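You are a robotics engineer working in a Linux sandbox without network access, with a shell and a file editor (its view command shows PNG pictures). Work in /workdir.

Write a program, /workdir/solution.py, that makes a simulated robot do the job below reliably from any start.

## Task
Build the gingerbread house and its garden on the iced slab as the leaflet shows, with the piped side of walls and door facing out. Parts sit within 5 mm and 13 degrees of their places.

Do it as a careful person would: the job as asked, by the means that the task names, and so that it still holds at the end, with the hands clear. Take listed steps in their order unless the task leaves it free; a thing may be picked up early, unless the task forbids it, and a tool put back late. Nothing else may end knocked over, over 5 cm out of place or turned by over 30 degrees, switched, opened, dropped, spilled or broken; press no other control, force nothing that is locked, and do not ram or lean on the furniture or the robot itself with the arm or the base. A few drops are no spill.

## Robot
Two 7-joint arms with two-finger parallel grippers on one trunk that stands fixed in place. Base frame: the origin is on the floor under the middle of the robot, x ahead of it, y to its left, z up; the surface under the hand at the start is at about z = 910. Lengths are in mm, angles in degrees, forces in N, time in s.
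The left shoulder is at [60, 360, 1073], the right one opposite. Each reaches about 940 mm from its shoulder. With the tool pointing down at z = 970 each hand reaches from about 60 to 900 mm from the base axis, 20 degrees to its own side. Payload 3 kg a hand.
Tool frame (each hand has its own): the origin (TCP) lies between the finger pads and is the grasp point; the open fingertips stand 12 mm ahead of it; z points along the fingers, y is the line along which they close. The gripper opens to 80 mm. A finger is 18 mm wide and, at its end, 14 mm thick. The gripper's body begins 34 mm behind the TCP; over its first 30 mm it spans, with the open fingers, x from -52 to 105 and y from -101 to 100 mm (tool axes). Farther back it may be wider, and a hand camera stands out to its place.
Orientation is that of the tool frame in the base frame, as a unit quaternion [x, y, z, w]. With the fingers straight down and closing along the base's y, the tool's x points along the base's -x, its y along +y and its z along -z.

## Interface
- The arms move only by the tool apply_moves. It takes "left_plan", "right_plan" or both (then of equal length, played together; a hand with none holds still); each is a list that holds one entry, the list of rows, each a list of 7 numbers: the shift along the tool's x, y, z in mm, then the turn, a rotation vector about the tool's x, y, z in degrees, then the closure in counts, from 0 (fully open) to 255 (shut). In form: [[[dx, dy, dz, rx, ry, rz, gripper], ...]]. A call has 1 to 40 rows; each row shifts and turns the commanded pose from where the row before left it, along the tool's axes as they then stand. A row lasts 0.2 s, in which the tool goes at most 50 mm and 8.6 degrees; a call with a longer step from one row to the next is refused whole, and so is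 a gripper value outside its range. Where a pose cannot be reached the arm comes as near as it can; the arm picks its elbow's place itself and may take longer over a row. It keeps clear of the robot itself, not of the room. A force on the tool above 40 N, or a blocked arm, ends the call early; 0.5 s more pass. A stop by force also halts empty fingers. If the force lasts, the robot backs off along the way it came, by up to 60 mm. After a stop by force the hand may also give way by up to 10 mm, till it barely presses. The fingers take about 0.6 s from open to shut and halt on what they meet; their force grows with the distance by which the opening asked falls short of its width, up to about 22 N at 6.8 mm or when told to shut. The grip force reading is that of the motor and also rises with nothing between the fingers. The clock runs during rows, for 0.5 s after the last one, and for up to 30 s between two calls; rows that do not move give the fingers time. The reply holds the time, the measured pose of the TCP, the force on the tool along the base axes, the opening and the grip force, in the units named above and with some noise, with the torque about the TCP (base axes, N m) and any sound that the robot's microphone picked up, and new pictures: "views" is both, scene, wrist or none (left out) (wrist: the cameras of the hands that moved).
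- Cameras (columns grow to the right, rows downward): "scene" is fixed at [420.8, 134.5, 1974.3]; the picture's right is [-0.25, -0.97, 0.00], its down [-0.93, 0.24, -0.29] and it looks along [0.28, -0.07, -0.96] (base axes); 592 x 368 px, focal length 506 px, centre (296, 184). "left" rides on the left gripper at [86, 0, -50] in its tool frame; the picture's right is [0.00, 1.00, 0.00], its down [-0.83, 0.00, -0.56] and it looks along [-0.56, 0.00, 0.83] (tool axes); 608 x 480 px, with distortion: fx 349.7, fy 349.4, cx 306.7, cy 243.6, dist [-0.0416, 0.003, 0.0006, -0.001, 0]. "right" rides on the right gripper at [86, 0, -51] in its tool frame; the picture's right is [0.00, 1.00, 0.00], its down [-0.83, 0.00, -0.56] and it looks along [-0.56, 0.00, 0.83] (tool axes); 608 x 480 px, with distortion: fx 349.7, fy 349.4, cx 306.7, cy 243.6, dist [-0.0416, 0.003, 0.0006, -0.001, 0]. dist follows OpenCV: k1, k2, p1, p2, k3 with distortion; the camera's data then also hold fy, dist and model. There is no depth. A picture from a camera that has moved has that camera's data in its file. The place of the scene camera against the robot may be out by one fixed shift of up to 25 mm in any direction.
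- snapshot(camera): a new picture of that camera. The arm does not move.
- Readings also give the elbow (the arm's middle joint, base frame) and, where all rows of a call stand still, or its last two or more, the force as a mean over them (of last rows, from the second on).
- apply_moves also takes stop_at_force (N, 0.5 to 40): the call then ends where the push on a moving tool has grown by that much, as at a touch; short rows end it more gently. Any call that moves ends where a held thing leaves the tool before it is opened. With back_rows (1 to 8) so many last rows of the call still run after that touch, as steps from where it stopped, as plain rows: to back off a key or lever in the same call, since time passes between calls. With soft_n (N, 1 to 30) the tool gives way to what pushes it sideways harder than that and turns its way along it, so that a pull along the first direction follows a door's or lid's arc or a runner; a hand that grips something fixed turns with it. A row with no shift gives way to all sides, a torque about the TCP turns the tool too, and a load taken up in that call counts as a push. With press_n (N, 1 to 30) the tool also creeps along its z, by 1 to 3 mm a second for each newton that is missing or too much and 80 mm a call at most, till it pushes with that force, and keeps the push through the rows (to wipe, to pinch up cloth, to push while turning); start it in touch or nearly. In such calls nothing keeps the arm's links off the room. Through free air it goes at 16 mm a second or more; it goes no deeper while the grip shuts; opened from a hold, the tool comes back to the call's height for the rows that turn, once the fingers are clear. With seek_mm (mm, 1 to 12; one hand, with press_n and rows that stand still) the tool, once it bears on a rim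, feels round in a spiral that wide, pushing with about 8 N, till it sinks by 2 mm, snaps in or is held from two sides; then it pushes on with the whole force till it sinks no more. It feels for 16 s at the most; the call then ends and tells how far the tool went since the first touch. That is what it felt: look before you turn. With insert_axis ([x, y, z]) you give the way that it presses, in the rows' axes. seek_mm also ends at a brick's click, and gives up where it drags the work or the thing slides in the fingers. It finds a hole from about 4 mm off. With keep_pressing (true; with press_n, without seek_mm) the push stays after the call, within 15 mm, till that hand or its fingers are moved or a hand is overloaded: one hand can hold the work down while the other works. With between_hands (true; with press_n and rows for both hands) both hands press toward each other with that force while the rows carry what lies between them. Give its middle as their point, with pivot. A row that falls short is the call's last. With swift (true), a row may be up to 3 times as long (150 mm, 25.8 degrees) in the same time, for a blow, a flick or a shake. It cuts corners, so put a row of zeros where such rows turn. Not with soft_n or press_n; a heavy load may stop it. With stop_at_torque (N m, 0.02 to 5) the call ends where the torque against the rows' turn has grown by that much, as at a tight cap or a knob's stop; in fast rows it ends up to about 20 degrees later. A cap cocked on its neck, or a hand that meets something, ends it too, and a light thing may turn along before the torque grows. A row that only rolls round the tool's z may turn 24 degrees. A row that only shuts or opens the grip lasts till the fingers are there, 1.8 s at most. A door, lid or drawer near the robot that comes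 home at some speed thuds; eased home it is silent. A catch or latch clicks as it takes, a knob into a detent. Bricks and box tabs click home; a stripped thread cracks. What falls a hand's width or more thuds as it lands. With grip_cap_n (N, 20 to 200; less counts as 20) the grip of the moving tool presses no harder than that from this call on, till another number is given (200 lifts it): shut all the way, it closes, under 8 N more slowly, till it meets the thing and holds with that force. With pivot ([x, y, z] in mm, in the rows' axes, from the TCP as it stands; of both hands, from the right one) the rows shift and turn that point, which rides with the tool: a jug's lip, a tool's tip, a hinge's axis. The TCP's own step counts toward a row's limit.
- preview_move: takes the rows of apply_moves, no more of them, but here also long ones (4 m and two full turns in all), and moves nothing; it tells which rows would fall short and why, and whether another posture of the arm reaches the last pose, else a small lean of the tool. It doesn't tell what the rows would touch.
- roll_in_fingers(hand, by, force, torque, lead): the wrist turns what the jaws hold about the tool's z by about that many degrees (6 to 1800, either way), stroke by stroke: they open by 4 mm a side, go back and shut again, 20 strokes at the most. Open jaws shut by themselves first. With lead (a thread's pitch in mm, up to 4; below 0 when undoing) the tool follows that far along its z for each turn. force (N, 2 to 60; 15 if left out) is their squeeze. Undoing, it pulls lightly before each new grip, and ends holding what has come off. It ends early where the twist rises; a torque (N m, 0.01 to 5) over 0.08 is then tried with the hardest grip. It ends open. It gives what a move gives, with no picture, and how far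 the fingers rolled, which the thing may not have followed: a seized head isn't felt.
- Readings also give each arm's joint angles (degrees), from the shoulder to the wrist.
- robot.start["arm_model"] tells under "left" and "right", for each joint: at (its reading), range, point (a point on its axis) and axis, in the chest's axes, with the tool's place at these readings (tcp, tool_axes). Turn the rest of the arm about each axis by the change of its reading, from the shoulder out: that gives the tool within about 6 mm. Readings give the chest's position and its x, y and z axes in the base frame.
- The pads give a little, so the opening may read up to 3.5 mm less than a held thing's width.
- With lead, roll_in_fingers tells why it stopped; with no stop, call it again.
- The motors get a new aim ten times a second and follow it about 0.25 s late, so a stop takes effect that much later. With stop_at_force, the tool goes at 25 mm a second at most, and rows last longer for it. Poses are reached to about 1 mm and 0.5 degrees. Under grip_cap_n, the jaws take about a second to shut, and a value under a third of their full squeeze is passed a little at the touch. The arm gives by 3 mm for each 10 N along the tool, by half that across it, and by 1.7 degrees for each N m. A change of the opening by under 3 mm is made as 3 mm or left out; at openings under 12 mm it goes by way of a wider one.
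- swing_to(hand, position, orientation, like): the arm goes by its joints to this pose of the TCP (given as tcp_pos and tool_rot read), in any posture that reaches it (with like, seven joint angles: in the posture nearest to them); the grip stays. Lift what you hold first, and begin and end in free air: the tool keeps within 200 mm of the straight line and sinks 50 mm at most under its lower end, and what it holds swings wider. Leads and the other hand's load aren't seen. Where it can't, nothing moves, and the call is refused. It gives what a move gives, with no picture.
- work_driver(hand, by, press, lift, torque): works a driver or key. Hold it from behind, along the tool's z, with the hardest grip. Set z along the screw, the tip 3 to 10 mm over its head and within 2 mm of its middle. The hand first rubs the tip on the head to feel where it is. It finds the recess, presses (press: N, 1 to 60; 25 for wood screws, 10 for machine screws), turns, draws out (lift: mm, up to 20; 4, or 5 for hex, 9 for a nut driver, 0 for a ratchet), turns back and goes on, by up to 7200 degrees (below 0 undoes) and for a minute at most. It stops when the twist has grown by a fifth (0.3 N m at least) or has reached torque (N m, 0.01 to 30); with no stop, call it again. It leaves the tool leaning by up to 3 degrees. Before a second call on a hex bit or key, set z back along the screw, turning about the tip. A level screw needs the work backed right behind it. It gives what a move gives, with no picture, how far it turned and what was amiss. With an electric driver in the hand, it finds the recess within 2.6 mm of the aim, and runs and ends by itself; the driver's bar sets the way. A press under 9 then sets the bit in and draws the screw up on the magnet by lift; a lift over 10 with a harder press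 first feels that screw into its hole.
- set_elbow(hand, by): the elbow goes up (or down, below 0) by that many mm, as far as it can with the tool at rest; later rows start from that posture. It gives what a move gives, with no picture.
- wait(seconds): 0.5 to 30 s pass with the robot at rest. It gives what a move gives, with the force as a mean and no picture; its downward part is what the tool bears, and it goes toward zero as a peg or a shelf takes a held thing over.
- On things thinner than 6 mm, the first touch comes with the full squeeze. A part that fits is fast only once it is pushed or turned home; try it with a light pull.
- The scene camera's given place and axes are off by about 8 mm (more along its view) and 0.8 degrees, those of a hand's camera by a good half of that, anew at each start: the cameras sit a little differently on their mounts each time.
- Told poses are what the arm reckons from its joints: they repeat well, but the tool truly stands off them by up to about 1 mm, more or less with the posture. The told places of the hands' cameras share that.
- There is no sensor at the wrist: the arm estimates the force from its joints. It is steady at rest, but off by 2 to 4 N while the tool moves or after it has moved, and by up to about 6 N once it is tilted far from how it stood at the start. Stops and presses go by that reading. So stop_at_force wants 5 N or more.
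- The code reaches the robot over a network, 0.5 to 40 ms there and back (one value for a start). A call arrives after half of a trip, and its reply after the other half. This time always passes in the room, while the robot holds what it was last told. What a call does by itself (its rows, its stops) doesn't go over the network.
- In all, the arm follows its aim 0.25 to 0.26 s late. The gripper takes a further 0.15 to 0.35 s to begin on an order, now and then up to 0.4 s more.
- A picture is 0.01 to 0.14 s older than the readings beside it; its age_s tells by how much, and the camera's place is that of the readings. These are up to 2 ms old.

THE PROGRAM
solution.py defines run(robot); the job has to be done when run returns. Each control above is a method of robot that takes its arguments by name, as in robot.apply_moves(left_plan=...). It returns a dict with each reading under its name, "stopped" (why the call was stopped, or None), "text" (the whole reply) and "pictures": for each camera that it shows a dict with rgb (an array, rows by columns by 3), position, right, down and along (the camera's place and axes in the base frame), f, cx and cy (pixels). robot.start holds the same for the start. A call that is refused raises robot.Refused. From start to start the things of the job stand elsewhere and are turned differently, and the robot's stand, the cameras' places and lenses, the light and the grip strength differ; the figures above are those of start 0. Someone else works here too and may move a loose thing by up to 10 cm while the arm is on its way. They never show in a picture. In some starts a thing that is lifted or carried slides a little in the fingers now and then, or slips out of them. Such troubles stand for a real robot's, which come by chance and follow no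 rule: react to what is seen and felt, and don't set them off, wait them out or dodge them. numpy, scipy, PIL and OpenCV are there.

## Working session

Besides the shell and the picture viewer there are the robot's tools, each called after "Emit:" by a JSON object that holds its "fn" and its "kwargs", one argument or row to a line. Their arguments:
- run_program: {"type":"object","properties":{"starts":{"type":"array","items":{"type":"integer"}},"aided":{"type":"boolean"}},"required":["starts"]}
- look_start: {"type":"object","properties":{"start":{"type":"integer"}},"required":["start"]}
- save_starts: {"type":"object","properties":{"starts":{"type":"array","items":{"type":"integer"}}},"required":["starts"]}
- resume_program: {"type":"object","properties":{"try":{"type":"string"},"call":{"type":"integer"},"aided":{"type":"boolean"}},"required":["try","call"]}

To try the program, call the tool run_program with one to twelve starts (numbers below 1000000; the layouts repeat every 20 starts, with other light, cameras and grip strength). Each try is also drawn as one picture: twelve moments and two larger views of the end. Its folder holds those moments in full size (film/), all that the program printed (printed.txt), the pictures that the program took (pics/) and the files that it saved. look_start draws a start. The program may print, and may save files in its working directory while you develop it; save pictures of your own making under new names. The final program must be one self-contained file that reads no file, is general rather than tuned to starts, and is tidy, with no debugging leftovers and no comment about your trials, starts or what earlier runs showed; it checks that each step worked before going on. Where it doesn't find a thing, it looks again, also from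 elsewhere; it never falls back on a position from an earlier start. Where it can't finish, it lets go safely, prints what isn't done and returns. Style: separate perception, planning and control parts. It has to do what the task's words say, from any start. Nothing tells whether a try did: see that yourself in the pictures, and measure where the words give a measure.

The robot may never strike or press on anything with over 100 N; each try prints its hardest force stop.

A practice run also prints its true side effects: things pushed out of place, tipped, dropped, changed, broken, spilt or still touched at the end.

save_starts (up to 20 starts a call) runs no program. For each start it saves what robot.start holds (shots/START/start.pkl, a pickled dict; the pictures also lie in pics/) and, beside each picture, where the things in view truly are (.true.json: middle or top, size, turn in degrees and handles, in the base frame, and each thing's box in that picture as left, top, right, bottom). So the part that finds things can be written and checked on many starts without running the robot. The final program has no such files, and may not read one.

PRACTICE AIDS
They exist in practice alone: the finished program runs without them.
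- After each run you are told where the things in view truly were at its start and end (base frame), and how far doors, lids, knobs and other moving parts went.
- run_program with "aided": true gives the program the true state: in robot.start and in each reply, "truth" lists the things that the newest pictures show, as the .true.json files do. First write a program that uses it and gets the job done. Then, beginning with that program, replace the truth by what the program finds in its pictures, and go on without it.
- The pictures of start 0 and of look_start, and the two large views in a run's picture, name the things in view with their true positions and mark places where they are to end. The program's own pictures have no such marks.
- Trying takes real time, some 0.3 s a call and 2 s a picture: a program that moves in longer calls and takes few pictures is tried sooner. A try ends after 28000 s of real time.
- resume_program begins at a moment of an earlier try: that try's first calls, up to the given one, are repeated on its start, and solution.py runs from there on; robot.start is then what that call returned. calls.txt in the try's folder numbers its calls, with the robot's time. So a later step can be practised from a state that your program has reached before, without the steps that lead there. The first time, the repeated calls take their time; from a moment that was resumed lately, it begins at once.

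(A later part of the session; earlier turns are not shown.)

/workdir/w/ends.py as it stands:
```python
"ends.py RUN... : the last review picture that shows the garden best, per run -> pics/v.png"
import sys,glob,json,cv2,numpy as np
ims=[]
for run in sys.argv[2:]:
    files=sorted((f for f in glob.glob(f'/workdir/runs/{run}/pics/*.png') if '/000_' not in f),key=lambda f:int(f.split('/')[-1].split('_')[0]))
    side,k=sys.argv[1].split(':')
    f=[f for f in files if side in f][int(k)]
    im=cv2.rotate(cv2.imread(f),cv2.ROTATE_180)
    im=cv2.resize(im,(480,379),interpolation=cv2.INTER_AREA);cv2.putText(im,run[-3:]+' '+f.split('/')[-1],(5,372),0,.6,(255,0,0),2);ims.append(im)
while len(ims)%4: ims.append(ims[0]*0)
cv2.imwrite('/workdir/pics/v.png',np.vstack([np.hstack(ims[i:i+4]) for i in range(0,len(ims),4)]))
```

Emit:
{"fn": "run_program", "kwargs": {
  "starts": [230,231,232,233,234,235,236,237,238,239]
}}

```text
start 230: the program ran to its end; ended at 1762 s after 1142 calls; force stops 0; side effects: none; picture: runs/059_start230/film.png
truly, at the start (base frame, mm): iced cake slab middle [787.0, 28.0, 919.0], turned -93.0 degrees; plain gable wall middle [831.0, 401.0, 968.0], turned -85.0 degrees; star gable wall middle [786.0, 397.0, 968.0], turned -85.0 degrees; gingerbread side wall middle [742.0, 393.0, 950.0], turned -85.0 degrees; gingerbread roof panel middle [825.0, -180.0, 944.0], turned -90.0 degrees; gingerbread fence middle [652.0, 385.0, 941.0], turned -85.0 degrees; peppermint stick middle [717.0, -175.0, 953.0], turned -90.0 degrees; gingerbread side wall middle [697.0, 389.0, 950.0], turned -85.0 degrees; gingerbread roof panel middle [825.0, -265.0, 944.0], turned -90.0 degrees; gingerbread fence middle [607.0, 380.0, 941.0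], turned -85.0 degrees; peppermint stick middle [717.0, -225.0, 953.0], turned -90.0 degrees; wafer roll middle [573.0, -404.0, 916.0], turned 17.0 degrees; chocolate door middle [694.0, 253.0, 947.0], turned -85.0 degrees; gingerbread chimney middle [717.0, -355.0, 977.0], turned -90.0 degrees; green tree biscuit middle [844.0, 267.0, 956.0], turned -85.0 degrees; white tree biscuit middle [769.0, 260.0, 961.0], turned -85.0 degrees
truly, at the end (base frame, mm): iced cake slab middle [772.0, 36.0, 919.0], turned -91.0 degrees; plain gable wall middle [858.0, 34.0, 966.0], turned 88.0 degrees; star gable wall middle [774.0, 36.0, 966.0], turned -91.0 degrees; gingerbread roof panel middle [816.0, 75.0, 1003.0], turned -92.0 degrees; gingerbread fence middle [669.0, 112.0, 939.0], turned 89.0 degrees; peppermint stick middle [668.0, 64.0, 951.0], turned -4.0 degrees; gingerbread side wall middle [815.0, -11.0, 948.0], turned -1.0 degrees; gingerbread roof panel middle [815.0, -5.0, 1003.0], turned -92.0 degrees; gingerbread fence middle [666.0, -35.0, 939.0], turned -91.0 degrees; peppermint stick middle [668.0, 13.0, 951.0], turned 160.0 degrees; wafer roll middle [817.0, 35.0, 1014.0], turned 88.0 degrees; chocolate door middle [763.0, 37.0, 945.0], turned -90.0 degrees; gingerbread chimney middle [824.0, -50.0, 975.0], turned 179.0 degrees; green tree biscuit middle [739.0, 131.0, 954.0], turned -91.0 degrees; white tree biscuit middle [738.0, 131.0, 959.0], turned -1.0 degrees; red gumdrop middle [718.0, -2.0, 932.0], turned 35.0 degrees
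The house and its garden stand.

start 231: the program ran to its end; ended at 1695 s after 1092 calls; force stops 0; side effects: none; picture: runs/059_start231/film.png
truly, at the start (base frame, mm): iced cake slab middle [672.0, 137.0, 919.0], turned -90.0 degrees; plain gable wall middle [799.0, 525.0, 968.0], turned -91.0 degrees; star gable wall middle [754.0, 526.0, 968.0], turned -91.0 degrees; gingerbread side wall middle [709.0, 528.0, 950.0], turned -91.0 degrees; gingerbread roof panel middle [764.0, -89.0, 944.0], turned -93.0 degrees; gingerbread fence middle [619.0, 530.0, 941.0], turned -91.0 degrees; peppermint stick middle [656.0, -78.0, 953.0], turned -93.0 degrees; gingerbread side wall middle [664.0, 529.0, 950.0], turned -91.0 degrees; gingerbread roof panel middle [760.0, -174.0, 944.0], turned -93.0 degrees; gingerbread fence middle [574.0, 531.0, 941.0], turned -91.0 degrees; peppermint stick middle [654.0, -128.0, 953.0], turned -93.0 degrees; wafer roll middle [698.0, 19.0, 934.0], turned 93.0 degrees; chocolate door middle [645.0, 394.0, 947.0], turned -91.0 degrees; gingerbread chimney middle [647.0, -258.0, 977.0], turned -93.0 degrees; green tree biscuit middle [795.0, 390.0, 956.0], turned -91.0 degrees; white tree biscuit middle [720.0, 392.0, 961.0], turned -91.0 degrees
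truly, at the end (base frame, mm): iced cake slab middle [672.0, 137.0, 919.0], turned -90.0 degrees; plain gable wall middle [759.0, 137.0, 966.0], turned 90.0 degrees; star gable wall middle [675.0, 137.0, 966.0], turned -90.0 degrees; gingerbread side wall middle [717.0, 183.0, 948.0], turned -180.0 degrees; gingerbread roof panel middle [716.0, 177.0, 1003.0], turned -90.0 degrees; gingerbread fence middle [568.0, 212.0, 939.0], turned -90.0 degrees; peppermint stick middle [568.0, 163.0, 951.0], turned 41.0 degrees; gingerbread side wall middle [716.0, 91.0, 948.0], turned 0.0 degrees; gingerbread roof panel middle [716.0, 97.0, 1003.0], turned 90.0 degrees; gingerbread fence middle [568.0, 64.0, 939.0], turned -90.0 degrees; peppermint stick middle [568.0, 112.0, 951.0], turned -87.0 degrees; wafer roll middle [716.0, 137.0, 1014.0], turned -90.0 degrees; chocolate door middle [663.0, 137.0, 945.0], turned -90.0 degrees; gingerbread chimney middle [726.0, 51.0, 975.0], turned 90.0 degrees; green tree biscuit middle [637.0, 231.0, 954.0], turned -90.0 degrees; white tree biscuit middle [637.0, 232.0, 959.0], turned 0.0 degrees
The house and its garden stand.

start 232: the program ran to its end; ended at 1751 s after 1125 calls; force stops 0; side effects: none; picture: runs/059_start232/film.png
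truly, at the start (base frame, mm): iced cake slab middle [752.0, -18.0, 919.0], turned -94.0 degrees; plain gable wall middle [842.0, 372.0, 968.0], turned -93.0 degrees; star gable wall middle [797.0, 374.0, 968.0], turned -93.0 degrees; gingerbread side wall middle [752.0, 377.0, 950.0], turned -93.0 degrees; gingerbread roof panel middle [825.0, -230.0, 944.0], turned -90.0 degrees; gingerbread fence middle [662.0, 382.0, 941.0], turned -93.0 degrees; peppermint stick middle [717.0, -225.0, 953.0], turned -90.0 degrees; gingerbread side wall middle [707.0, 379.0, 950.0], turned -93.0 degrees; gingerbread roof panel middle [825.0, -315.0, 944.0], turned -90.0 degrees; gingerbread fence middle [617.0, 384.0, 941.0], turned -93.0 degrees; peppermint stick middle [717.0, -275.0, 953.0], turned -90.0 degrees; wafer roll middle [706.0, -497.0, 916.0], turned -96.0 degrees; chocolate door middle [685.0, 245.0, 947.0], turned -93.0 degrees; gingerbread chimney middle [717.0, -405.0, 977.0], turned -90.0 degrees; green tree biscuit middle [834.0, 237.0, 956.0], turned -93.0 degrees; white tree biscuit middle [760.0, 241.0, 961.0], turned -93.0 degrees
truly, at the end (base frame, mm): iced cake slab middle [739.0, 0.0, 919.0], turned -93.0 degrees; plain gable wall middle [826.0, -5.0, 966.0], turned 87.0 degrees; star gable wall middle [742.0, 0.0, 966.0], turned -93.0 degrees; gingerbread roof panel middle [786.0, 37.0, 1003.0], turned -93.0 degrees; gingerbread fence middle [640.0, 80.0, 939.0], turned 86.0 degrees; peppermint stick middle [637.0, 33.0, 951.0], turned -144.0 degrees; gingerbread side wall middle [781.0, -48.0, 948.0], turned -4.0 degrees; gingerbread roof panel middle [782.0, -42.0, 1003.0], turned -93.0 degrees; gingerbread fence middle [631.0, -67.0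, 939.0], turned -94.0 degrees; peppermint stick middle [634.0, -20.0, 951.0], turned 20.0 degrees; wafer roll middle [784.0, -2.0, 1014.0], turned 87.0 degrees; chocolate door middle [730.0, 1.0, 945.0], turned -94.0 degrees; gingerbread chimney middle [789.0, -89.0, 975.0], turned 177.0 degrees; green tree biscuit middle [709.0, 96.0, 954.0], turned -93.0 degrees; white tree biscuit middle [709.0, 96.0, 959.0], turned -3.0 degrees; red gumdrop middle [685.0, -36.0, 932.0], turned -28.0 degrees
Setback (lowering the chimney): the right hand has lost its hold.
Setback (set in the chimney): it slipped out of the fingers.
Setback (lowering the door): it stopped 6 mm and 0 degrees from its place.
The house and its garden stand.

start 233: the program ran to its end; ended at 1739 s after 1110 calls; force stops 0; side effects: none; picture: runs/059_start233/film.png
truly, at the start (base frame, mm): iced cake slab middle [743.0, 97.0, 919.0], turned -91.0 degrees; plain gable wall middle [819.0, 472.0, 968.0], turned -83.0 degrees; star gable wall middle [774.0, 467.0, 968.0], turned -83.0 degrees; gingerbread side wall middle [729.0, 462.0, 950.0], turned -83.0 degrees; gingerbread roof panel middle [833.0, -117.0, 944.0], turned -87.0 degrees; gingerbread fence middle [640.0, 451.0, 941.0], turned -83.0 degrees; peppermint stick middle [725.0, -117.0, 953.0], turned -87.0 degrees; gingerbread side wall middle [685.0, 456.0, 950.0], turned -83.0 degrees; gingerbread roof panel middle [838.0, -202.0, 944.0], turned -87.0 degrees; gingerbread fence middle [595.0, 446.0, 941.0], turned -83.0 degrees; peppermint stick middle [728.0, -167.0, 953.0], turned -87.0 degrees; wafer roll middle [901.0, -323.0, 928.0], turned 143.0 degrees; chocolate door middle [686.0, 321.0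, 947.0], turned -83.0 degrees; gingerbread chimney middle [734.0, -297.0, 977.0], turned -87.0 degrees; green tree biscuit middle [835.0, 338.0, 956.0], turned -83.0 degrees; white tree biscuit middle [760.0, 329.0, 961.0], turned -83.0 degrees
truly, at the end (base frame, mm): iced cake slab middle [730.0, 97.0, 919.0], turned -91.0 degrees; plain gable wall middle [817.0, 96.0, 966.0], turned 89.0 degrees; star gable wall middle [733.0, 97.0, 966.0], turned -91.0 degrees; gingerbread side wall middle [775.0, 142.0, 948.0], turned 179.0 degrees; gingerbread roof panel middle [775.0, 136.0, 1003.0], turned -90.0 degrees; gingerbread fence middle [627.0, 172.0, 939.0], turned -91.0 degrees; peppermint stick middle [626.0, 125.0, 951.0], turned 62.0 degrees; gingerbread side wall middle [774.0, 50.0, 948.0], turned -1.0 degrees; gingerbread roof panel middle [773.0, 57.0, 1003.0], turned -90.0 degrees; gingerbread fence middle [625.0, 24.0, 939.0], turned -91.0 degrees; peppermint stick middle [626.0, 72.0, 951.0], turned 12.0 degrees; wafer roll middle [776.0, 96.0, 1014.0], turned 90.0 degrees; chocolate door middle [722.0, 96.0, 945.0], turned -91.0 degrees; gingerbread chimney middle [784.0, 10.0, 975.0], turned 89.0 degrees; green tree biscuit middle [696.0, 191.0, 954.0], turned -90.0 degrees; white tree biscuit middle [697.0, 190.0, 959.0], turned -1.0 degrees
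Setback (lowering the yellow gumdrop): it has slid so far in the fingers that the hand has no room.
Setback (lowering the yellow gumdrop): it has slid so far in the fingers that the hand has no room.
Setback (set in the yellow gumdrop): it does not go in as it is held.
The house and its garden stand.

start 234: the program ran to its end; ended at 1667 s after 1075 calls; force stops 0; side effects: none; picture: runs/059_start234/film.png
truly, at the start (base frame, mm): iced cake slab middle [725.0, 27.0, 919.0], turned -94.0 degrees; plain gable wall middle [788.0, 430.0, 968.0], turned -85.0 degrees; star gable wall middle [744.0, 426.0, 968.0], turned -85.0 degrees; gingerbread side wall middle [699.0, 422.0, 950.0], turned -85.0 degrees; gingerbread roof panel middle [764.0, -187.0, 944.0], turned -88.0 degrees; gingerbread fence middle [609.0, 415.0, 941.0], turned -85.0 degrees; peppermint stick middle [655.0, -185.0, 953.0], turned -88.0 degrees; gingerbread side wall middle [654.0, 419.0, 950.0], turned -85.0 degrees; gingerbread roof panel middle [766.0, -272.0, 944.0], turned -88.0 degrees; gingerbread fence middle [564.0, 412.0, 941.0], turned -85.0 degrees; peppermint stick middle [657.0, -235.0, 953.0], turned -88.0 degrees; wafer roll middle [692.0, -462.0, 916.0], turned -26.0 degrees; chocolate door middle [650.0, 283.0, 947.0], turned -85.0 degrees; gingerbread chimney middle [661.0, -365.0, 977.0], turned -88.0 degrees; green tree biscuit middle [799.0, 295.0, 956.0], turned -85.0 degrees; white tree biscuit middle [724.0, 289.0, 961.0], turned -85.0 degrees
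truly, at the end (base frame, mm): iced cake slab middle [713.0, 39.0, 919.0], turned -94.0 degrees; plain gable wall middle [800.0, 32.0, 966.0], turned 86.0 degrees; star gable wall middle [716.0, 38.0, 966.0], turned -94.0 degrees; gingerbread side wall middle [761.0, 82.0, 948.0], turned 176.0 degrees; gingerbread roof panel middle [761.0, 75.0, 1003.0], turned -94.0 degrees; gingerbread fence middle [615.0, 119.0, 939.0], turned -94.0 degrees; peppermint stick middle [611.0, 72.0, 951.0], turned 80.0 degrees; gingerbread side wall middle [755.0, -10.0, 948.0], turned -4.0 degrees; gingerbread roof panel middle [755.0, -5.0, 1003.0], turned -94.0 degrees; gingerbread fence middle [604.0, -28.0, 939.0], turned 86.0 degrees; peppermint stick middle [608.0, 20.0, 951.0], turned -158.0 degrees; wafer roll middle [757.0, 35.0, 1014.0], turned -94.0 degrees; chocolate door middle [705.0, 40.0, 945.0], turned -95.0 degrees; gingerbread chimney middle [762.0, -51.0, 975.0], turned 176.0 degrees; green tree biscuit middle [685.0, 135.0, 954.0], turned -94.0 degrees; white tree biscuit middle [685.0, 135.0, 959.0], turned -4.0 degrees
Setback (set in the white tree): it is not seen in its place after it was let go.
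The house and its garden stand.

start 235: the program ran to its end; ended at 1663 s after 1118 calls; force stops 0; side effects: none; picture: runs/059_start235/film.png
truly, at the start (base frame, mm): iced cake slab middle [779.0, -22.0, 919.0], turned -94.0 degrees; plain gable wall middle [831.0, 344.0, 968.0], turned -89.0 degrees; star gable wall middle [786.0, 343.0, 968.0], turned -89.0 degrees; gingerbread side wall middle [741.0, 342.0, 950.0], turned -89.0 degrees; gingerbread roof panel middle [825.0, -230.0, 944.0], turned -90.0 degrees; gingerbread fence middle [651.0, 341.0, 941.0], turned -89.0 degrees; peppermint stick middle [717.0, -225.0, 953.0], turned -90.0 degrees; gingerbread side wall middle [696.0, 342.0, 950.0], turned -89.0 degrees; gingerbread roof panel middle [825.0, -315.0, 944.0], turned -90.0 degrees; gingerbread fence middle [606.0, 341.0, 941.0], turned -89.0 degrees; peppermint stick middle [717.0, -275.0, 953.0], turned -90.0 degrees; wafer roll middle [804.0, -124.0, 934.0], turned -54.0 degrees; chocolate door middle [683.0, 207.0, 947.0], turned -89.0 degrees; gingerbread chimney middle [717.0, -405.0, 977.0], turned -90.0 degrees; green tree biscuit middle [833.0, 209.0, 956.0], turned -89.0 degrees; white tree biscuit middle [758.0, 208.0, 961.0], turned -89.0 degrees
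truly, at the end (base frame, mm): iced cake slab middle [766.0, -6.0, 919.0], turned -93.0 degrees; plain gable wall middle [852.0, -10.0, 966.0], turned 87.0 degrees; star gable wall middle [768.0, -6.0, 966.0], turned -92.0 degrees; gingerbread roof panel middle [812.0, 32.0, 1003.0], turned -93.0 degrees; gingerbread fence middle [666.0, 73.0, 939.0], turned 87.0 degrees; peppermint stick middle [663.0, 25.0, 951.0], turned 84.0 degrees; gingerbread side wall middle [808.0, -54.0, 948.0], turned -3.0 degrees; gingerbread roof panel middle [808.0, -48.0, 1003.0], turned -93.0 degrees; gingerbread fence middle [659.0, -75.0, 939.0], turned -93.0 degrees; peppermint stick middle [660.0, -26.0, 951.0], turned 24.0 degrees; wafer roll middle [810.0, -8.0, 1014.0], turned -93.0 degrees; chocolate door middle [757.0, -5.0, 945.0], turned -93.0 degrees; gingerbread chimney middle [816.0, -95.0, 975.0], turned 177.0 degrees; green tree biscuit middle [735.0, 90.0, 954.0], turned -92.0 degrees; white tree biscuit middle [735.0, 90.0, 959.0], turned -3.0 degrees; red gumdrop middle [711.0, -44.0, 932.0], turned 28.0 degrees
The house and its garden stand.

start 236: the program ran to its end; ended at 1736 s after 1089 calls; force stops 0; side effects: none; picture: runs/059_start236/film.png
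truly, at the start (base frame, mm): iced cake slab middle [781.0, 70.0, 919.0], turned -91.0 degrees; plain gable wall middle [858.0, 443.0, 968.0], turned -86.0 degrees; star gable wall middle [813.0, 440.0, 968.0], turned -86.0 degrees; gingerbread side wall middle [769.0, 436.0, 950.0], turned -86.0 degrees; gingerbread roof panel middle [792.0, -166.0, 944.0], turned -87.0 degrees; gingerbread fence middle [679.0, 429.0, 941.0], turned -86.0 degrees; peppermint stick middle [684.0, -167.0, 953.0], turned -87.0 degrees; gingerbread side wall middle [724.0, 433.0, 950.0], turned -86.0 degrees; gingerbread roof panel middle [797.0, -251.0, 944.0], turned -87.0 degrees; gingerbread fence middle [634.0, 426.0, 941.0], turned -86.0 degrees; peppermint stick middle [687.0, -217.0, 953.0], turned -87.0 degrees; wafer roll middle [812.0, -298.0, 928.0], turned 96.0 degrees; chocolate door middle [719.0, 297.0, 947.0], turned -86.0 degrees; gingerbread chimney middle [694.0, -347.0, 977.0], turned -87.0 degrees; green tree biscuit middle [869.0, 308.0, 956.0], turned -86.0 degrees; white tree biscuit middle [794.0, 303.0, 961.0], turned -86.0 degrees
truly, at the end (base frame, mm): iced cake slab middle [766.0, 82.0, 919.0], turned -86.0 degrees; plain gable wall middle [853.0, 87.0, 966.0], turned 94.0 degrees; star gable wall middle [768.0, 82.0, 966.0], turned -86.0 degrees; gingerbread side wall middle [807.0, 131.0, 948.0], turned -176.0 degrees; gingerbread roof panel middle [808.0, 124.0, 1003.0], turned -86.0 degrees; gingerbread fence middle [657.0, 149.0, 939.0], turned 94.0 degrees; peppermint stick middle [660.0, 101.0, 951.0], turned -22.0 degrees; gingerbread roof panel middle [813.0, 45.0, 1003.0], turned -86.0 degrees; gingerbread fence middle [667.0, 1.0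, 939.0], turned -86.0 degrees; peppermint stick middle [664.0, 50.0, 951.0], turned -72.0 degrees; wafer roll middle [809.0, 85.0, 1014.0], turned 94.0 degrees; chocolate door middle [758.0, 82.0, 945.0], turned -86.0 degrees; gingerbread chimney middle [826.0, 1.0, 975.0], turned 4.0 degrees; green tree biscuit middle [724.0, 174.0, 954.0], turned -86.0 degrees; white tree biscuit middle [724.0, 173.0, 959.0], turned 4.0 degrees; red gumdrop middle [716.0, 40.0, 932.0], turned 75.0 degrees
The house and its garden stand.

start 237: the program ran to its end; ended at 1567 s after 1078 calls; force stops 0; side effects: none; picture: runs/059_start237/film.png
truly, at the start (base frame, mm): iced cake slab middle [700.0, 35.0, 919.0], turned -90.0 degrees; plain gable wall middle [825.0, 407.0, 968.0], turned -99.0 degrees; star gable wall middle [781.0, 414.0, 968.0], turned -99.0 degrees; gingerbread side wall middle [736.0, 421.0, 950.0], turned -99.0 degrees; gingerbread roof panel middle [792.0, -179.0, 944.0], turned -92.0 degrees; gingerbread fence middle [648.0, 435.0, 941.0], turned -99.0 degrees; peppermint stick middle [685.0, -170.0, 953.0], turned -92.0 degrees; gingerbread side wall middle [692.0, 428.0, 950.0], turned -99.0 degrees; gingerbread roof panel middle [790.0, -264.0, 944.0], turned -92.0 degrees; gingerbread fence middle [603.0, 442.0, 941.0], turned -99.0 degrees; peppermint stick middle [683.0, -220.0, 953.0], turned -92.0 degrees; wafer roll middle [617.0, -387.0, 928.0], turned 89.0 degrees; chocolate door middle [656.0, 297.0, 947.0], turned -99.0 degrees; gingerbread chimney middle [679.0, -350.0, 977.0], turned -92.0 degrees; green tree biscuit middle [804.0, 274.0, 956.0], turned -99.0 degrees; white tree biscuit middle [730.0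, 285.0, 961.0], turned -99.0 degrees
truly, at the end (base frame, mm): iced cake slab middle [679.0, 38.0, 919.0], turned -89.0 degrees; plain gable wall middle [766.0, 39.0, 966.0], turned 91.0 degrees; star gable wall middle [681.0, 38.0, 966.0], turned -89.0 degrees; gingerbread side wall middle [723.0, 85.0, 948.0], turned 180.0 degrees; gingerbread roof panel middle [723.0, 78.0, 1003.0], turned -89.0 degrees; gingerbread fence middle [574.0, 110.0, 939.0], turned -89.0 degrees; peppermint stick middle [574.0, 62.0, 951.0], turned 87.0 degrees; gingerbread side wall middle [725.0, -7.0, 948.0], turned 1.0 degrees; gingerbread roof panel middle [724.0, -1.0, 1003.0], turned -89.0 degrees; gingerbread fence middle [575.0, -37.0, 939.0], turned -89.0 degrees; peppermint stick middle [575.0, 11.0, 951.0], turned 5.0 degrees; wafer roll middle [724.0, 39.0, 1014.0], turned 91.0 degrees; chocolate door middle [670.0, 38.0, 945.0], turned -90.0 degrees; gingerbread chimney middle [735.0, -47.0, 975.0], turned -89.0 degrees; green tree biscuit middle [643.0, 131.0, 954.0], turned -89.0 degrees; white tree biscuit middle [643.0, 132.0, 959.0], turned 1.0 degrees
The house and its garden stand.

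start 238: the program ran to its end; ended at 1655 s after 1072 calls; force stops 0; side effects: none; picture: runs/059_start238/film.png
truly, at the start (base frame, mm): iced cake slab middle [702.0, 89.0, 919.0], turned -91.0 degrees; plain gable wall middle [805.0, 439.0, 968.0], turned -95.0 degrees; star gable wall middle [760.0, 443.0, 968.0], turned -95.0 degrees; gingerbread side wall middle [715.0, 446.0, 950.0], turned -95.0 degrees; gingerbread roof panel middle [753.0, -121.0, 944.0], turned -91.0 degrees; gingerbread fence middle [626.0, 453.0, 941.0], turned -95.0 degrees; peppermint stick middle [645.0, -114.0, 953.0], turned -91.0 degrees; gingerbread side wall middle [671.0, 450.0, 950.0], turned -95.0 degrees; gingerbread roof panel middle [751.0, -206.0, 944.0], turned -91.0 degrees; gingerbread fence middle [581.0, 457.0, 941.0], turned -95.0 degrees; peppermint stick middle [644.0, -164.0, 953.0], turned -91.0 degrees; wafer roll middle [491.0, -255.0, 923.0], turned 44.0 degrees; chocolate door middle [645.0, 316.0, 947.0], turned -95.0 degrees; gingerbread chimney middle [641.0, -294.0, 977.0], turned -91.0 degrees; green tree biscuit middle [794.0, 304.0, 956.0], turned -95.0 degrees; white tree biscuit middle [720.0, 310.0, 961.0], turned -95.0 degrees
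truly, at the end (base frame, mm): iced cake slab middle [693.0, 89.0, 919.0], turned -91.0 degrees; plain gable wall middle [780.0, 88.0, 966.0], turned 89.0 degrees; star gable wall middle [697.0, 90.0, 966.0], turned -91.0 degrees; gingerbread side wall middle [740.0, 135.0, 948.0], turned 179.0 degrees; gingerbread roof panel middle [739.0, 128.0, 1003.0], turned -91.0 degrees; gingerbread fence middle [591.0, 165.0, 939.0], turned 90.0 degrees; peppermint stick middle [590.0, 117.0, 951.0], turned -94.0 degrees; gingerbread side wall middle [739.0, 42.0, 948.0], turned -1.0 degrees; gingerbread roof panel middle [738.0, 49.0, 1003.0], turned -91.0 degrees; gingerbread fence middle [589.0, 17.0, 939.0], turned -91.0 degrees; peppermint stick middle [589.0, 65.0, 951.0], turned 3.0 degrees; wafer roll middle [739.0, 89.0, 1014.0], turned -91.0 degrees; chocolate door middle [685.0, 90.0, 945.0], turned -91.0 degrees; gingerbread chimney middle [748.0, 3.0, 975.0], turned -1.0 degrees; green tree biscuit middle [659.0, 184.0, 954.0], turned -91.0 degrees; white tree biscuit middle [659.0, 183.0, 959.0], turned -1.0 degrees
The house and its garden stand.

start 239: the program ran to its end; ended at 1756 s after 1161 calls; force stops 0; side effects: none; picture: runs/059_start239/film.png
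truly, at the start (base frame, mm): iced cake slab middle [666.0, -61.0, 919.0], turned -90.0 degrees; plain gable wall middle [782.0, 317.0, 968.0], turned -83.0 degrees; star gable wall middle [737.0, 312.0, 968.0], turned -83.0 degrees; gingerbread side wall middle [693.0, 306.0, 950.0], turned -83.0 degrees; gingerbread roof panel middle [780.0, -284.0, 944.0], turned -95.0 degrees; gingerbread fence middle [603.0, 295.0, 941.0], turned -83.0 degrees; peppermint stick middle [673.0, -270.0, 953.0], turned -95.0 degrees; gingerbread side wall middle [648.0, 301.0, 950.0], turned -83.0 degrees; gingerbread roof panel middle [773.0, -369.0, 944.0], turned -95.0 degrees; gingerbread fence middle [559.0, 290.0, 941.0], turned -83.0 degrees; peppermint stick middle [669.0, -320.0, 953.0], turned -95.0 degrees; wafer roll middle [658.0, -562.0, 916.0], turned -108.0 degrees; chocolate door middle [650.0, 165.0, 947.0], turned -83.0 degrees; gingerbread chimney middle [658.0, -450.0, 977.0], turned -95.0 degrees; green tree biscuit middle [799.0, 183.0, 956.0], turned -83.0 degrees; white tree biscuit middle [724.0, 174.0, 961.0], turned -83.0 degrees
truly, at the end (base frame, mm): iced cake slab middle [653.0, -52.0, 919.0], turned -90.0 degrees; plain gable wall middle [741.0, -52.0, 966.0], turned 90.0 degrees; star gable wall middle [657.0, -52.0, 966.0], turned -90.0 degrees; gingerbread roof panel middle [697.0, -12.0, 1003.0], turned -90.0 degrees; gingerbread fence middle [550.0, 23.0, 939.0], turned 89.0 degrees; peppermint stick middle [549.0, -24.0, 951.0], turned -49.0 degrees; gingerbread side wall middle [697.0, -98.0, 948.0], turned -1.0 degrees; gingerbread roof panel middle [698.0, -91.0, 1003.0], turned -90.0 degrees; gingerbread fence middle [548.0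, -125.0, 939.0], turned -90.0 degrees; peppermint stick middle [549.0, -76.0, 951.0], turned -80.0 degrees; wafer roll middle [698.0, -52.0, 1014.0], turned 90.0 degrees; chocolate door middle [644.0, -51.0, 945.0], turned -90.0 degrees; gingerbread chimney middle [707.0, -138.0, 975.0], turned -90.0 degrees; green tree biscuit middle [619.0, 42.0, 954.0], turned -91.0 degrees; white tree biscuit middle [618.0, 42.0, 959.0], turned -1.0 degrees; red gumdrop middle [600.0, -91.0, 932.0], turned -112.0 degrees
Setback (set in the wafer roll): it does not seem to be where it was.
The house and its garden stand.
```

```bash
cd /workdir && cmp solution.py w/clean_v4.py && cmp solution.py runs/059_start239/solution.py && echo "solution.py is the tried version" && cat > w/r059.txt <<'EOF'
230 iced cake slab middle [772.0, 36.0, 919.0], turned -91.0 degrees; plain gable wall middle [858.0, 34.0, 966.0], turned 88.0 degrees; star gable wall middle [774.0, 36.0, 966.0], turned -91.0 degrees; gingerbread roof panel middle [816.0, 75.0, 1003.0], turned -92.0 degrees; gingerbread fence middle [669.0, 112.0, 939.0], turned 89.0 degrees; peppermint stick middle [668.0, 64.0, 951.0], turned -4.0 degrees; gingerbread side wall middle [815.0, -11.0, 948.0], turned -1.0 degrees; gingerbread roof panel middle [815.0, -5.0, 1003.0], turned -92.0 degrees; gingerbread fence middle [666.0, -35.0, 939.0], turned -91.0 degrees; peppermint stick middle [668.0, 13.0, 951.0], turned 160.0 degrees; wafer roll middle [817.0, 35.0, 1014.0], turned 88.0 degrees; chocolate door middle [763.0, 37.0, 945.0], turned -90.0 degrees; gingerbread chimney middle [824.0, -50.0, 975.0], turned 179.0 degrees; green tree biscuit middle [739.0, 131.0, 954.0], turned -91.0 degrees; white tree biscuit middle [738.0,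 131.0, 959.0], turned -1.0 degrees; red gumdrop middle [718.0, -2.0, 932.0], turned 35.0 degrees
231 iced cake slab middle [672.0, 137.0, 919.0], turned -90.0 degrees; plain gable wall middle [759.0, 137.0, 966.0], turned 90.0 degrees; star gable wall middle [675.0, 137.0, 966.0], turned -90.0 degrees; gingerbread side wall middle [717.0, 183.0, 948.0], turned -180.0 degrees; gingerbread roof panel middle [716.0, 177.0, 1003.0], turned -90.0 degrees; gingerbread fence middle [568.0, 212.0, 939.0], turned -90.0 degrees; peppermint stick middle [568.0, 163.0, 951.0], turned 41.0 degrees; gingerbread side wall middle [716.0, 91.0, 948.0], turned 0.0 degrees; gingerbread roof panel middle [716.0, 97.0, 1003.0], turned 90.0 degrees; gingerbread fence middle [568.0, 64.0, 939.0], turned -90.0 degrees; peppermint stick middle [568.0, 112.0, 951.0], turned -87.0 degrees; wafer roll middle [716.0, 137.0, 1014.0], turned -90.0 degrees; chocolate door middle [663.0, 137.0, 945.0], turned -90.0 degrees; gingerbread chimney middle [726.0, 51.0, 975.0], turned 90.0 degrees; green tree biscuit middle [637.0, 231.0, 954.0], turned -90.0 degrees; white tree biscuit middle [637.0, 232.0, 959.0], turned 0.0 degrees
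232 iced cake slab middle [739.0, 0.0, 919.0], turned -93.0 degrees; plain gable wall middle [826.0, -5.0, 966.0], turned 87.0 degrees; star gable wall middle [742.0, 0.0, 966.0], turned -93.0 degrees; gingerbread roof panel middle [786.0, 37.0, 1003.0], turned -93.0 degrees; gingerbread fence middle [640.0, 80.0, 939.0], turned 86.0 degrees; peppermint stick middle [637.0, 33.0, 951.0], turned -144.0 degrees; gingerbread side wall middle [781.0, -48.0, 948.0], turned -4.0 degrees; gingerbread roof panel middle [782.0, -42.0, 1003.0], turned -93.0 degrees; gingerbread fence middle [631.0, -67.0, 939.0], turned -94.0 degrees; peppermint stick middle [634.0, -20.0, 951.0], turned 20.0 degrees; wafer roll middle [784.0, -2.0, 1014.0], turned 87.0 degrees; chocolate door middle [730.0, 1.0, 945.0], turned -94.0 degrees; gingerbread chimney middle [789.0, -89.0, 975.0], turned 177.0 degrees; green tree biscuit middle [709.0, 96.0, 954.0], turned -93.0 degrees; white tree biscuit middle [709.0, 96.0, 959.0], turned -3.0 degrees; red gumdrop middle [685.0, -36.0, 932.0], turned -28.0 degrees
233 iced cake slab middle [730.0, 97.0, 919.0], turned -91.0 degrees; plain gable wall middle [817.0, 96.0, 966.0], turned 89.0 degrees; star gable wall middle [733.0, 97.0, 966.0], turned -91.0 degrees; gingerbread side wall middle [775.0, 142.0, 948.0], turned 179.0 degrees; gingerbread roof panel middle [775.0, 136.0, 1003.0], turned -90.0 degrees; gingerbread fence middle [627.0, 172.0, 939.0], turned -91.0 degrees; peppermint stick middle [626.0, 125.0, 951.0], turned 62.0 degrees; gingerbread side wall middle [774.0, 50.0, 948.0], turned -1.0 degrees; gingerbread roof panel middle [773.0, 57.0, 1003.0], turned -90.0 degrees; gingerbread fence middle [625.0, 24.0, 939.0], turned -91.0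 degrees; peppermint stick middle [626.0, 72.0, 951.0], turned 12.0 degrees; wafer roll middle [776.0, 96.0, 1014.0], turned 90.0 degrees; chocolate door middle [722.0, 96.0, 945.0], turned -91.0 degrees; gingerbread chimney middle [784.0, 10.0, 975.0], turned 89.0 degrees; green tree biscuit middle [696.0, 191.0, 954.0], turned -90.0 degrees; white tree biscuit middle [697.0, 190.0, 959.0], turned -1.0 degrees
234 iced cake slab middle [713.0, 39.0, 919.0], turned -94.0 degrees; plain gable wall middle [800.0, 32.0, 966.0], turned 86.0 degrees; star gable wall middle [716.0, 38.0, 966.0], turned -94.0 degrees; gingerbread side wall middle [761.0, 82.0, 948.0], turned 176.0 degrees; gingerbread roof panel middle [761.0, 75.0, 1003.0], turned -94.0 degrees; gingerbread fence middle [615.0, 119.0, 939.0], turned -94.0 degrees; peppermint stick middle [611.0, 72.0, 951.0], turned 80.0 degrees; gingerbread side wall middle [755.0, -10.0, 948.0], turned -4.0 degrees; gingerbread roof panel middle [755.0, -5.0, 1003.0], turned -94.0 degrees; gingerbread fence middle [604.0, -28.0, 939.0], turned 86.0 degrees; peppermint stick middle [608.0, 20.0, 951.0], turned -158.0 degrees; wafer roll middle [757.0, 35.0, 1014.0], turned -94.0 degrees; chocolate door middle [705.0, 40.0, 945.0], turned -95.0 degrees; gingerbread chimney middle [762.0, -51.0, 975.0], turned 176.0 degrees; green tree biscuit middle [685.0, 135.0, 954.0], turned -94.0 degrees; white tree biscuit middle [685.0, 135.0, 959.0], turned -4.0 degrees
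235 iced cake slab middle [766.0, -6.0, 919.0], turned -93.0 degrees; plain gable wall middle [852.0, -10.0, 966.0], turned 87.0 degrees; star gable wall middle [768.0, -6.0, 966.0], turned -92.0 degrees; gingerbread roof panel middle [812.0, 32.0, 1003.0], turned -93.0 degrees; gingerbread fence middle [666.0, 73.0, 939.0], turned 87.0 degrees; peppermint stick middle [663.0, 25.0, 951.0], turned 84.0 degrees; gingerbread side wall middle [808.0, -54.0, 948.0], turned -3.0 degrees; gingerbread roof panel middle [808.0, -48.0, 1003.0], turned -93.0 degrees; gingerbread fence middle [659.0, -75.0, 939.0], turned -93.0 degrees; peppermint stick middle [660.0, -26.0, 951.0], turned 24.0 degrees; wafer roll middle [810.0, -8.0, 1014.0], turned -93.0 degrees; chocolate door middle [757.0, -5.0, 945.0], turned -93.0 degrees; gingerbread chimney middle [816.0, -95.0, 975.0], turned 177.0 degrees; green tree biscuit middle [735.0, 90.0, 954.0], turned -92.0 degrees; white tree biscuit middle [735.0, 90.0, 959.0], turned -3.0 degrees; red gumdrop middle [711.0, -44.0, 932.0], turned 28.0 degrees
236 iced cake slab middle [766.0, 82.0, 919.0], turned -86.0 degrees; plain gable wall middle [853.0, 87.0, 966.0], turned 94.0 degrees; star gable wall middle [768.0, 82.0, 966.0], turned -86.0 degrees; gingerbread side wall middle [807.0, 131.0, 948.0], turned -176.0 degrees; gingerbread roof panel middle [808.0, 124.0, 1003.0], turned -86.0 degrees; gingerbread fence middle [657.0, 149.0, 939.0], turned 94.0 degrees; peppermint stick middle [660.0, 101.0, 951.0], turned -22.0 degrees; gingerbread roof panel middle [813.0, 45.0, 1003.0], turned -86.0 degrees; gingerbread fence middle [667.0, 1.0, 939.0], turned -86.0 degrees; peppermint stick middle [664.0, 50.0, 951.0], turned -72.0 degrees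; wafer roll middle [809.0, 85.0, 1014.0], turned 94.0 degrees; chocolate door middle [758.0, 82.0, 945.0], turned -86.0 degrees; gingerbread chimney middle [826.0, 1.0, 975.0], turned 4.0 degrees; green tree biscuit middle [724.0, 174.0, 954.0], turned -86.0 degrees; white tree biscuit middle [724.0, 173.0, 959.0], turned 4.0 degrees; red gumdrop middle [716.0, 40.0, 932.0], turned 75.0 degrees
237 iced cake slab middle [679.0, 38.0, 919.0], turned -89.0 degrees; plain gable wall middle [766.0, 39.0, 966.0], turned 91.0 degrees; star gable wall middle [681.0, 38.0, 966.0], turned -89.0 degrees; gingerbread side wall middle [723.0, 85.0, 948.0], turned 180.0 degrees; gingerbread roof panel middle [723.0, 78.0, 1003.0], turned -89.0 degrees; gingerbread fence middle [574.0, 110.0, 939.0], turned -89.0 degrees; peppermint stick middle [574.0, 62.0, 951.0], turned 87.0 degrees; gingerbread side wall middle [725.0, -7.0, 948.0], turned 1.0 degrees; gingerbread roof panel middle [724.0, -1.0, 1003.0], turned -89.0 degrees; gingerbread fence middle [575.0, -37.0, 939.0], turned -89.0 degrees; peppermint stick middle [575.0, 11.0, 951.0], turned 5.0 degrees; wafer roll middle [724.0, 39.0, 1014.0], turned 91.0 degrees; chocolate door middle [670.0, 38.0, 945.0], turned -90.0 degrees; gingerbread chimney middle [735.0, -47.0, 975.0], turned -89.0 degrees; green tree biscuit middle [643.0, 131.0, 954.0], turned -89.0 degrees; white tree biscuit middle [643.0, 132.0, 959.0], turned 1.0 degrees
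238 iced cake slab middle [693.0, 89.0, 919.0], turned -91.0 degrees; plain gable wall middle [780.0, 88.0, 966.0], turned 89.0 degrees; star gable wall middle [697.0, 90.0, 966.0], turned -91.0 degrees; gingerbread side wall middle [740.0, 135.0, 948.0], turned 179.0 degrees; gingerbread roof panel middle [739.0, 128.0, 1003.0], turned -91.0 degrees; gingerbread fence middle [591.0, 165.0, 939.0], turned 90.0 degrees; peppermint stick middle [590.0, 117.0, 951.0], turned -94.0 degrees; gingerbread side wall middle [739.0, 42.0, 948.0], turned -1.0 degrees; gingerbread roof panel middle [738.0, 49.0, 1003.0], turned -91.0 degrees; gingerbread fence middle [589.0, 17.0, 939.0], turned -91.0 degrees; peppermint stick middle [589.0, 65.0, 951.0], turned 3.0 degrees; wafer roll middle [739.0, 89.0, 1014.0], turned -91.0 degrees; chocolate door middle [685.0, 90.0, 945.0], turned -91.0 degrees; gingerbread chimney middle [748.0, 3.0, 975.0], turned -1.0 degrees; green tree biscuit middle [659.0, 184.0, 954.0], turned -91.0 degrees; white tree biscuit middle [659.0, 183.0, 959.0], turned -1.0 degrees
239 iced cake slab middle [653.0, -52.0, 919.0], turned -90.0 degrees; plain gable wall middle [741.0, -52.0, 966.0], turned 90.0 degrees; star gable wall middle [657.0, -52.0, 966.0], turned -90.0 degrees; gingerbread roof panel middle [697.0, -12.0, 1003.0], turned -90.0 degrees; gingerbread fence middle [550.0, 23.0, 939.0], turned 89.0 degrees; peppermint stick middle [549.0, -24.0, 951.0], turned -49.0 degrees; gingerbread side wall middle [697.0, -98.0, 948.0], turned -1.0 degrees; gingerbread roof panel middle [698.0, -91.0, 1003.0], turned -90.0 degrees; gingerbread fence middle [548.0, -125.0, 939.0], turned -90.0 degrees; peppermint stick middle [549.0, -76.0, 951.0], turned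 -80.0 degrees; wafer roll middle [698.0, -52.0, 1014.0], turned 90.0 degrees; chocolate door middle [644.0, -51.0, 945.0], turned -90.0 degrees; gingerbread chimney middle [707.0, -138.0, 975.0], turned -90.0 degrees; green tree biscuit middle [619.0, 42.0, 954.0], turned -91.0 degrees; white tree biscuit middle [618.0, 42.0, 959.0], turned -1.0 degrees; red gumdrop middle [600.0, -91.0, 932.0], turned -112.0 degrees
EOF
(cd w && python3 chk.py -f r059.txt); python3 w/ends.py right:-1 059_start23{0..9}; cp pics/v.png pics/v1.png; python3 w/ends.py left:-3 059_start23{0..9}; cp pics/v.png pics/v2.png; grep -n "#" solution.py | grep -v -- "-----" | cut -c1-130; grep -n "^import\|^from" solution.py
```

```text
solution.py is the tried version
230 OK  worst 1.7 mm (red gumdrop), 1 deg (plain gable); not listed: ['left side wall', 'green gumdrop', 'yellow gumdrop']
231 OK  worst 1.1 mm (white tree), 0 deg (left stick); not listed: ['red gumdrop', 'green gumdrop', 'yellow gumdrop']
232 OK  worst 1.9 mm (left stick), 1 deg (right side wall); not listed: ['left side wall', 'green gumdrop', 'yellow gumdrop']
233 OK  worst 1.8 mm (white tree), 1 deg (right roof panel); not listed: ['red gumdrop', 'green gumdrop', 'yellow gumdrop']
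234 OK  worst 1.6 mm (left fence), 1 deg (door); not listed: ['red gumdrop', 'green gumdrop', 'yellow gumdrop']
235 OK  worst 1.4 mm (red gumdrop), 1 deg (star gable); not listed: ['left side wall', 'green gumdrop', 'yellow gumdrop']
236 OK  worst 1.9 mm (red gumdrop), 0 deg (red gumdrop); not listed: ['right side wall', 'green gumdrop', 'yellow gumdrop']
237 OK  worst 1.3 mm (white tree), 1 deg (left side wall); not listed: ['red gumdrop', 'green gumdrop', 'yellow gumdrop']
238 OK  worst 2.3 mm (right side wall), 1 deg (left fence); not listed: ['red gumdrop', 'green gumdrop', 'yellow gumdrop']
239 OK  worst 2.1 mm (left stick), 1 deg (right side wall); not listed: ['left side wall', 'green gumdrop', 'yellow gumdrop']
20:# Geometry
229:# The kit. A flat part's frame lies in the middle of its foot, with the piped face towards -x.
230:# The slab's frame lies on the icing, in the middle of the house.
538:# Perception: pictures, colours, coarse search and edge fitting
895:# Planning: reach, clearance, routes, viewpoints and grasps
1488:# Control: the arms
1772:# Perception with the arms: finding things and measuring where they are
2120:# Control: taking, carrying and setting in parts, and sliding the slab and the rack
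2398:# The job
9:import contextlib
10:import functools
11:import itertools
12:from dataclasses import dataclass
14:import cv2
15:import numpy as np
16:from scipy.spatial import ConvexHull, KDTree
17:from scipy.spatial.transform import Rotation
```

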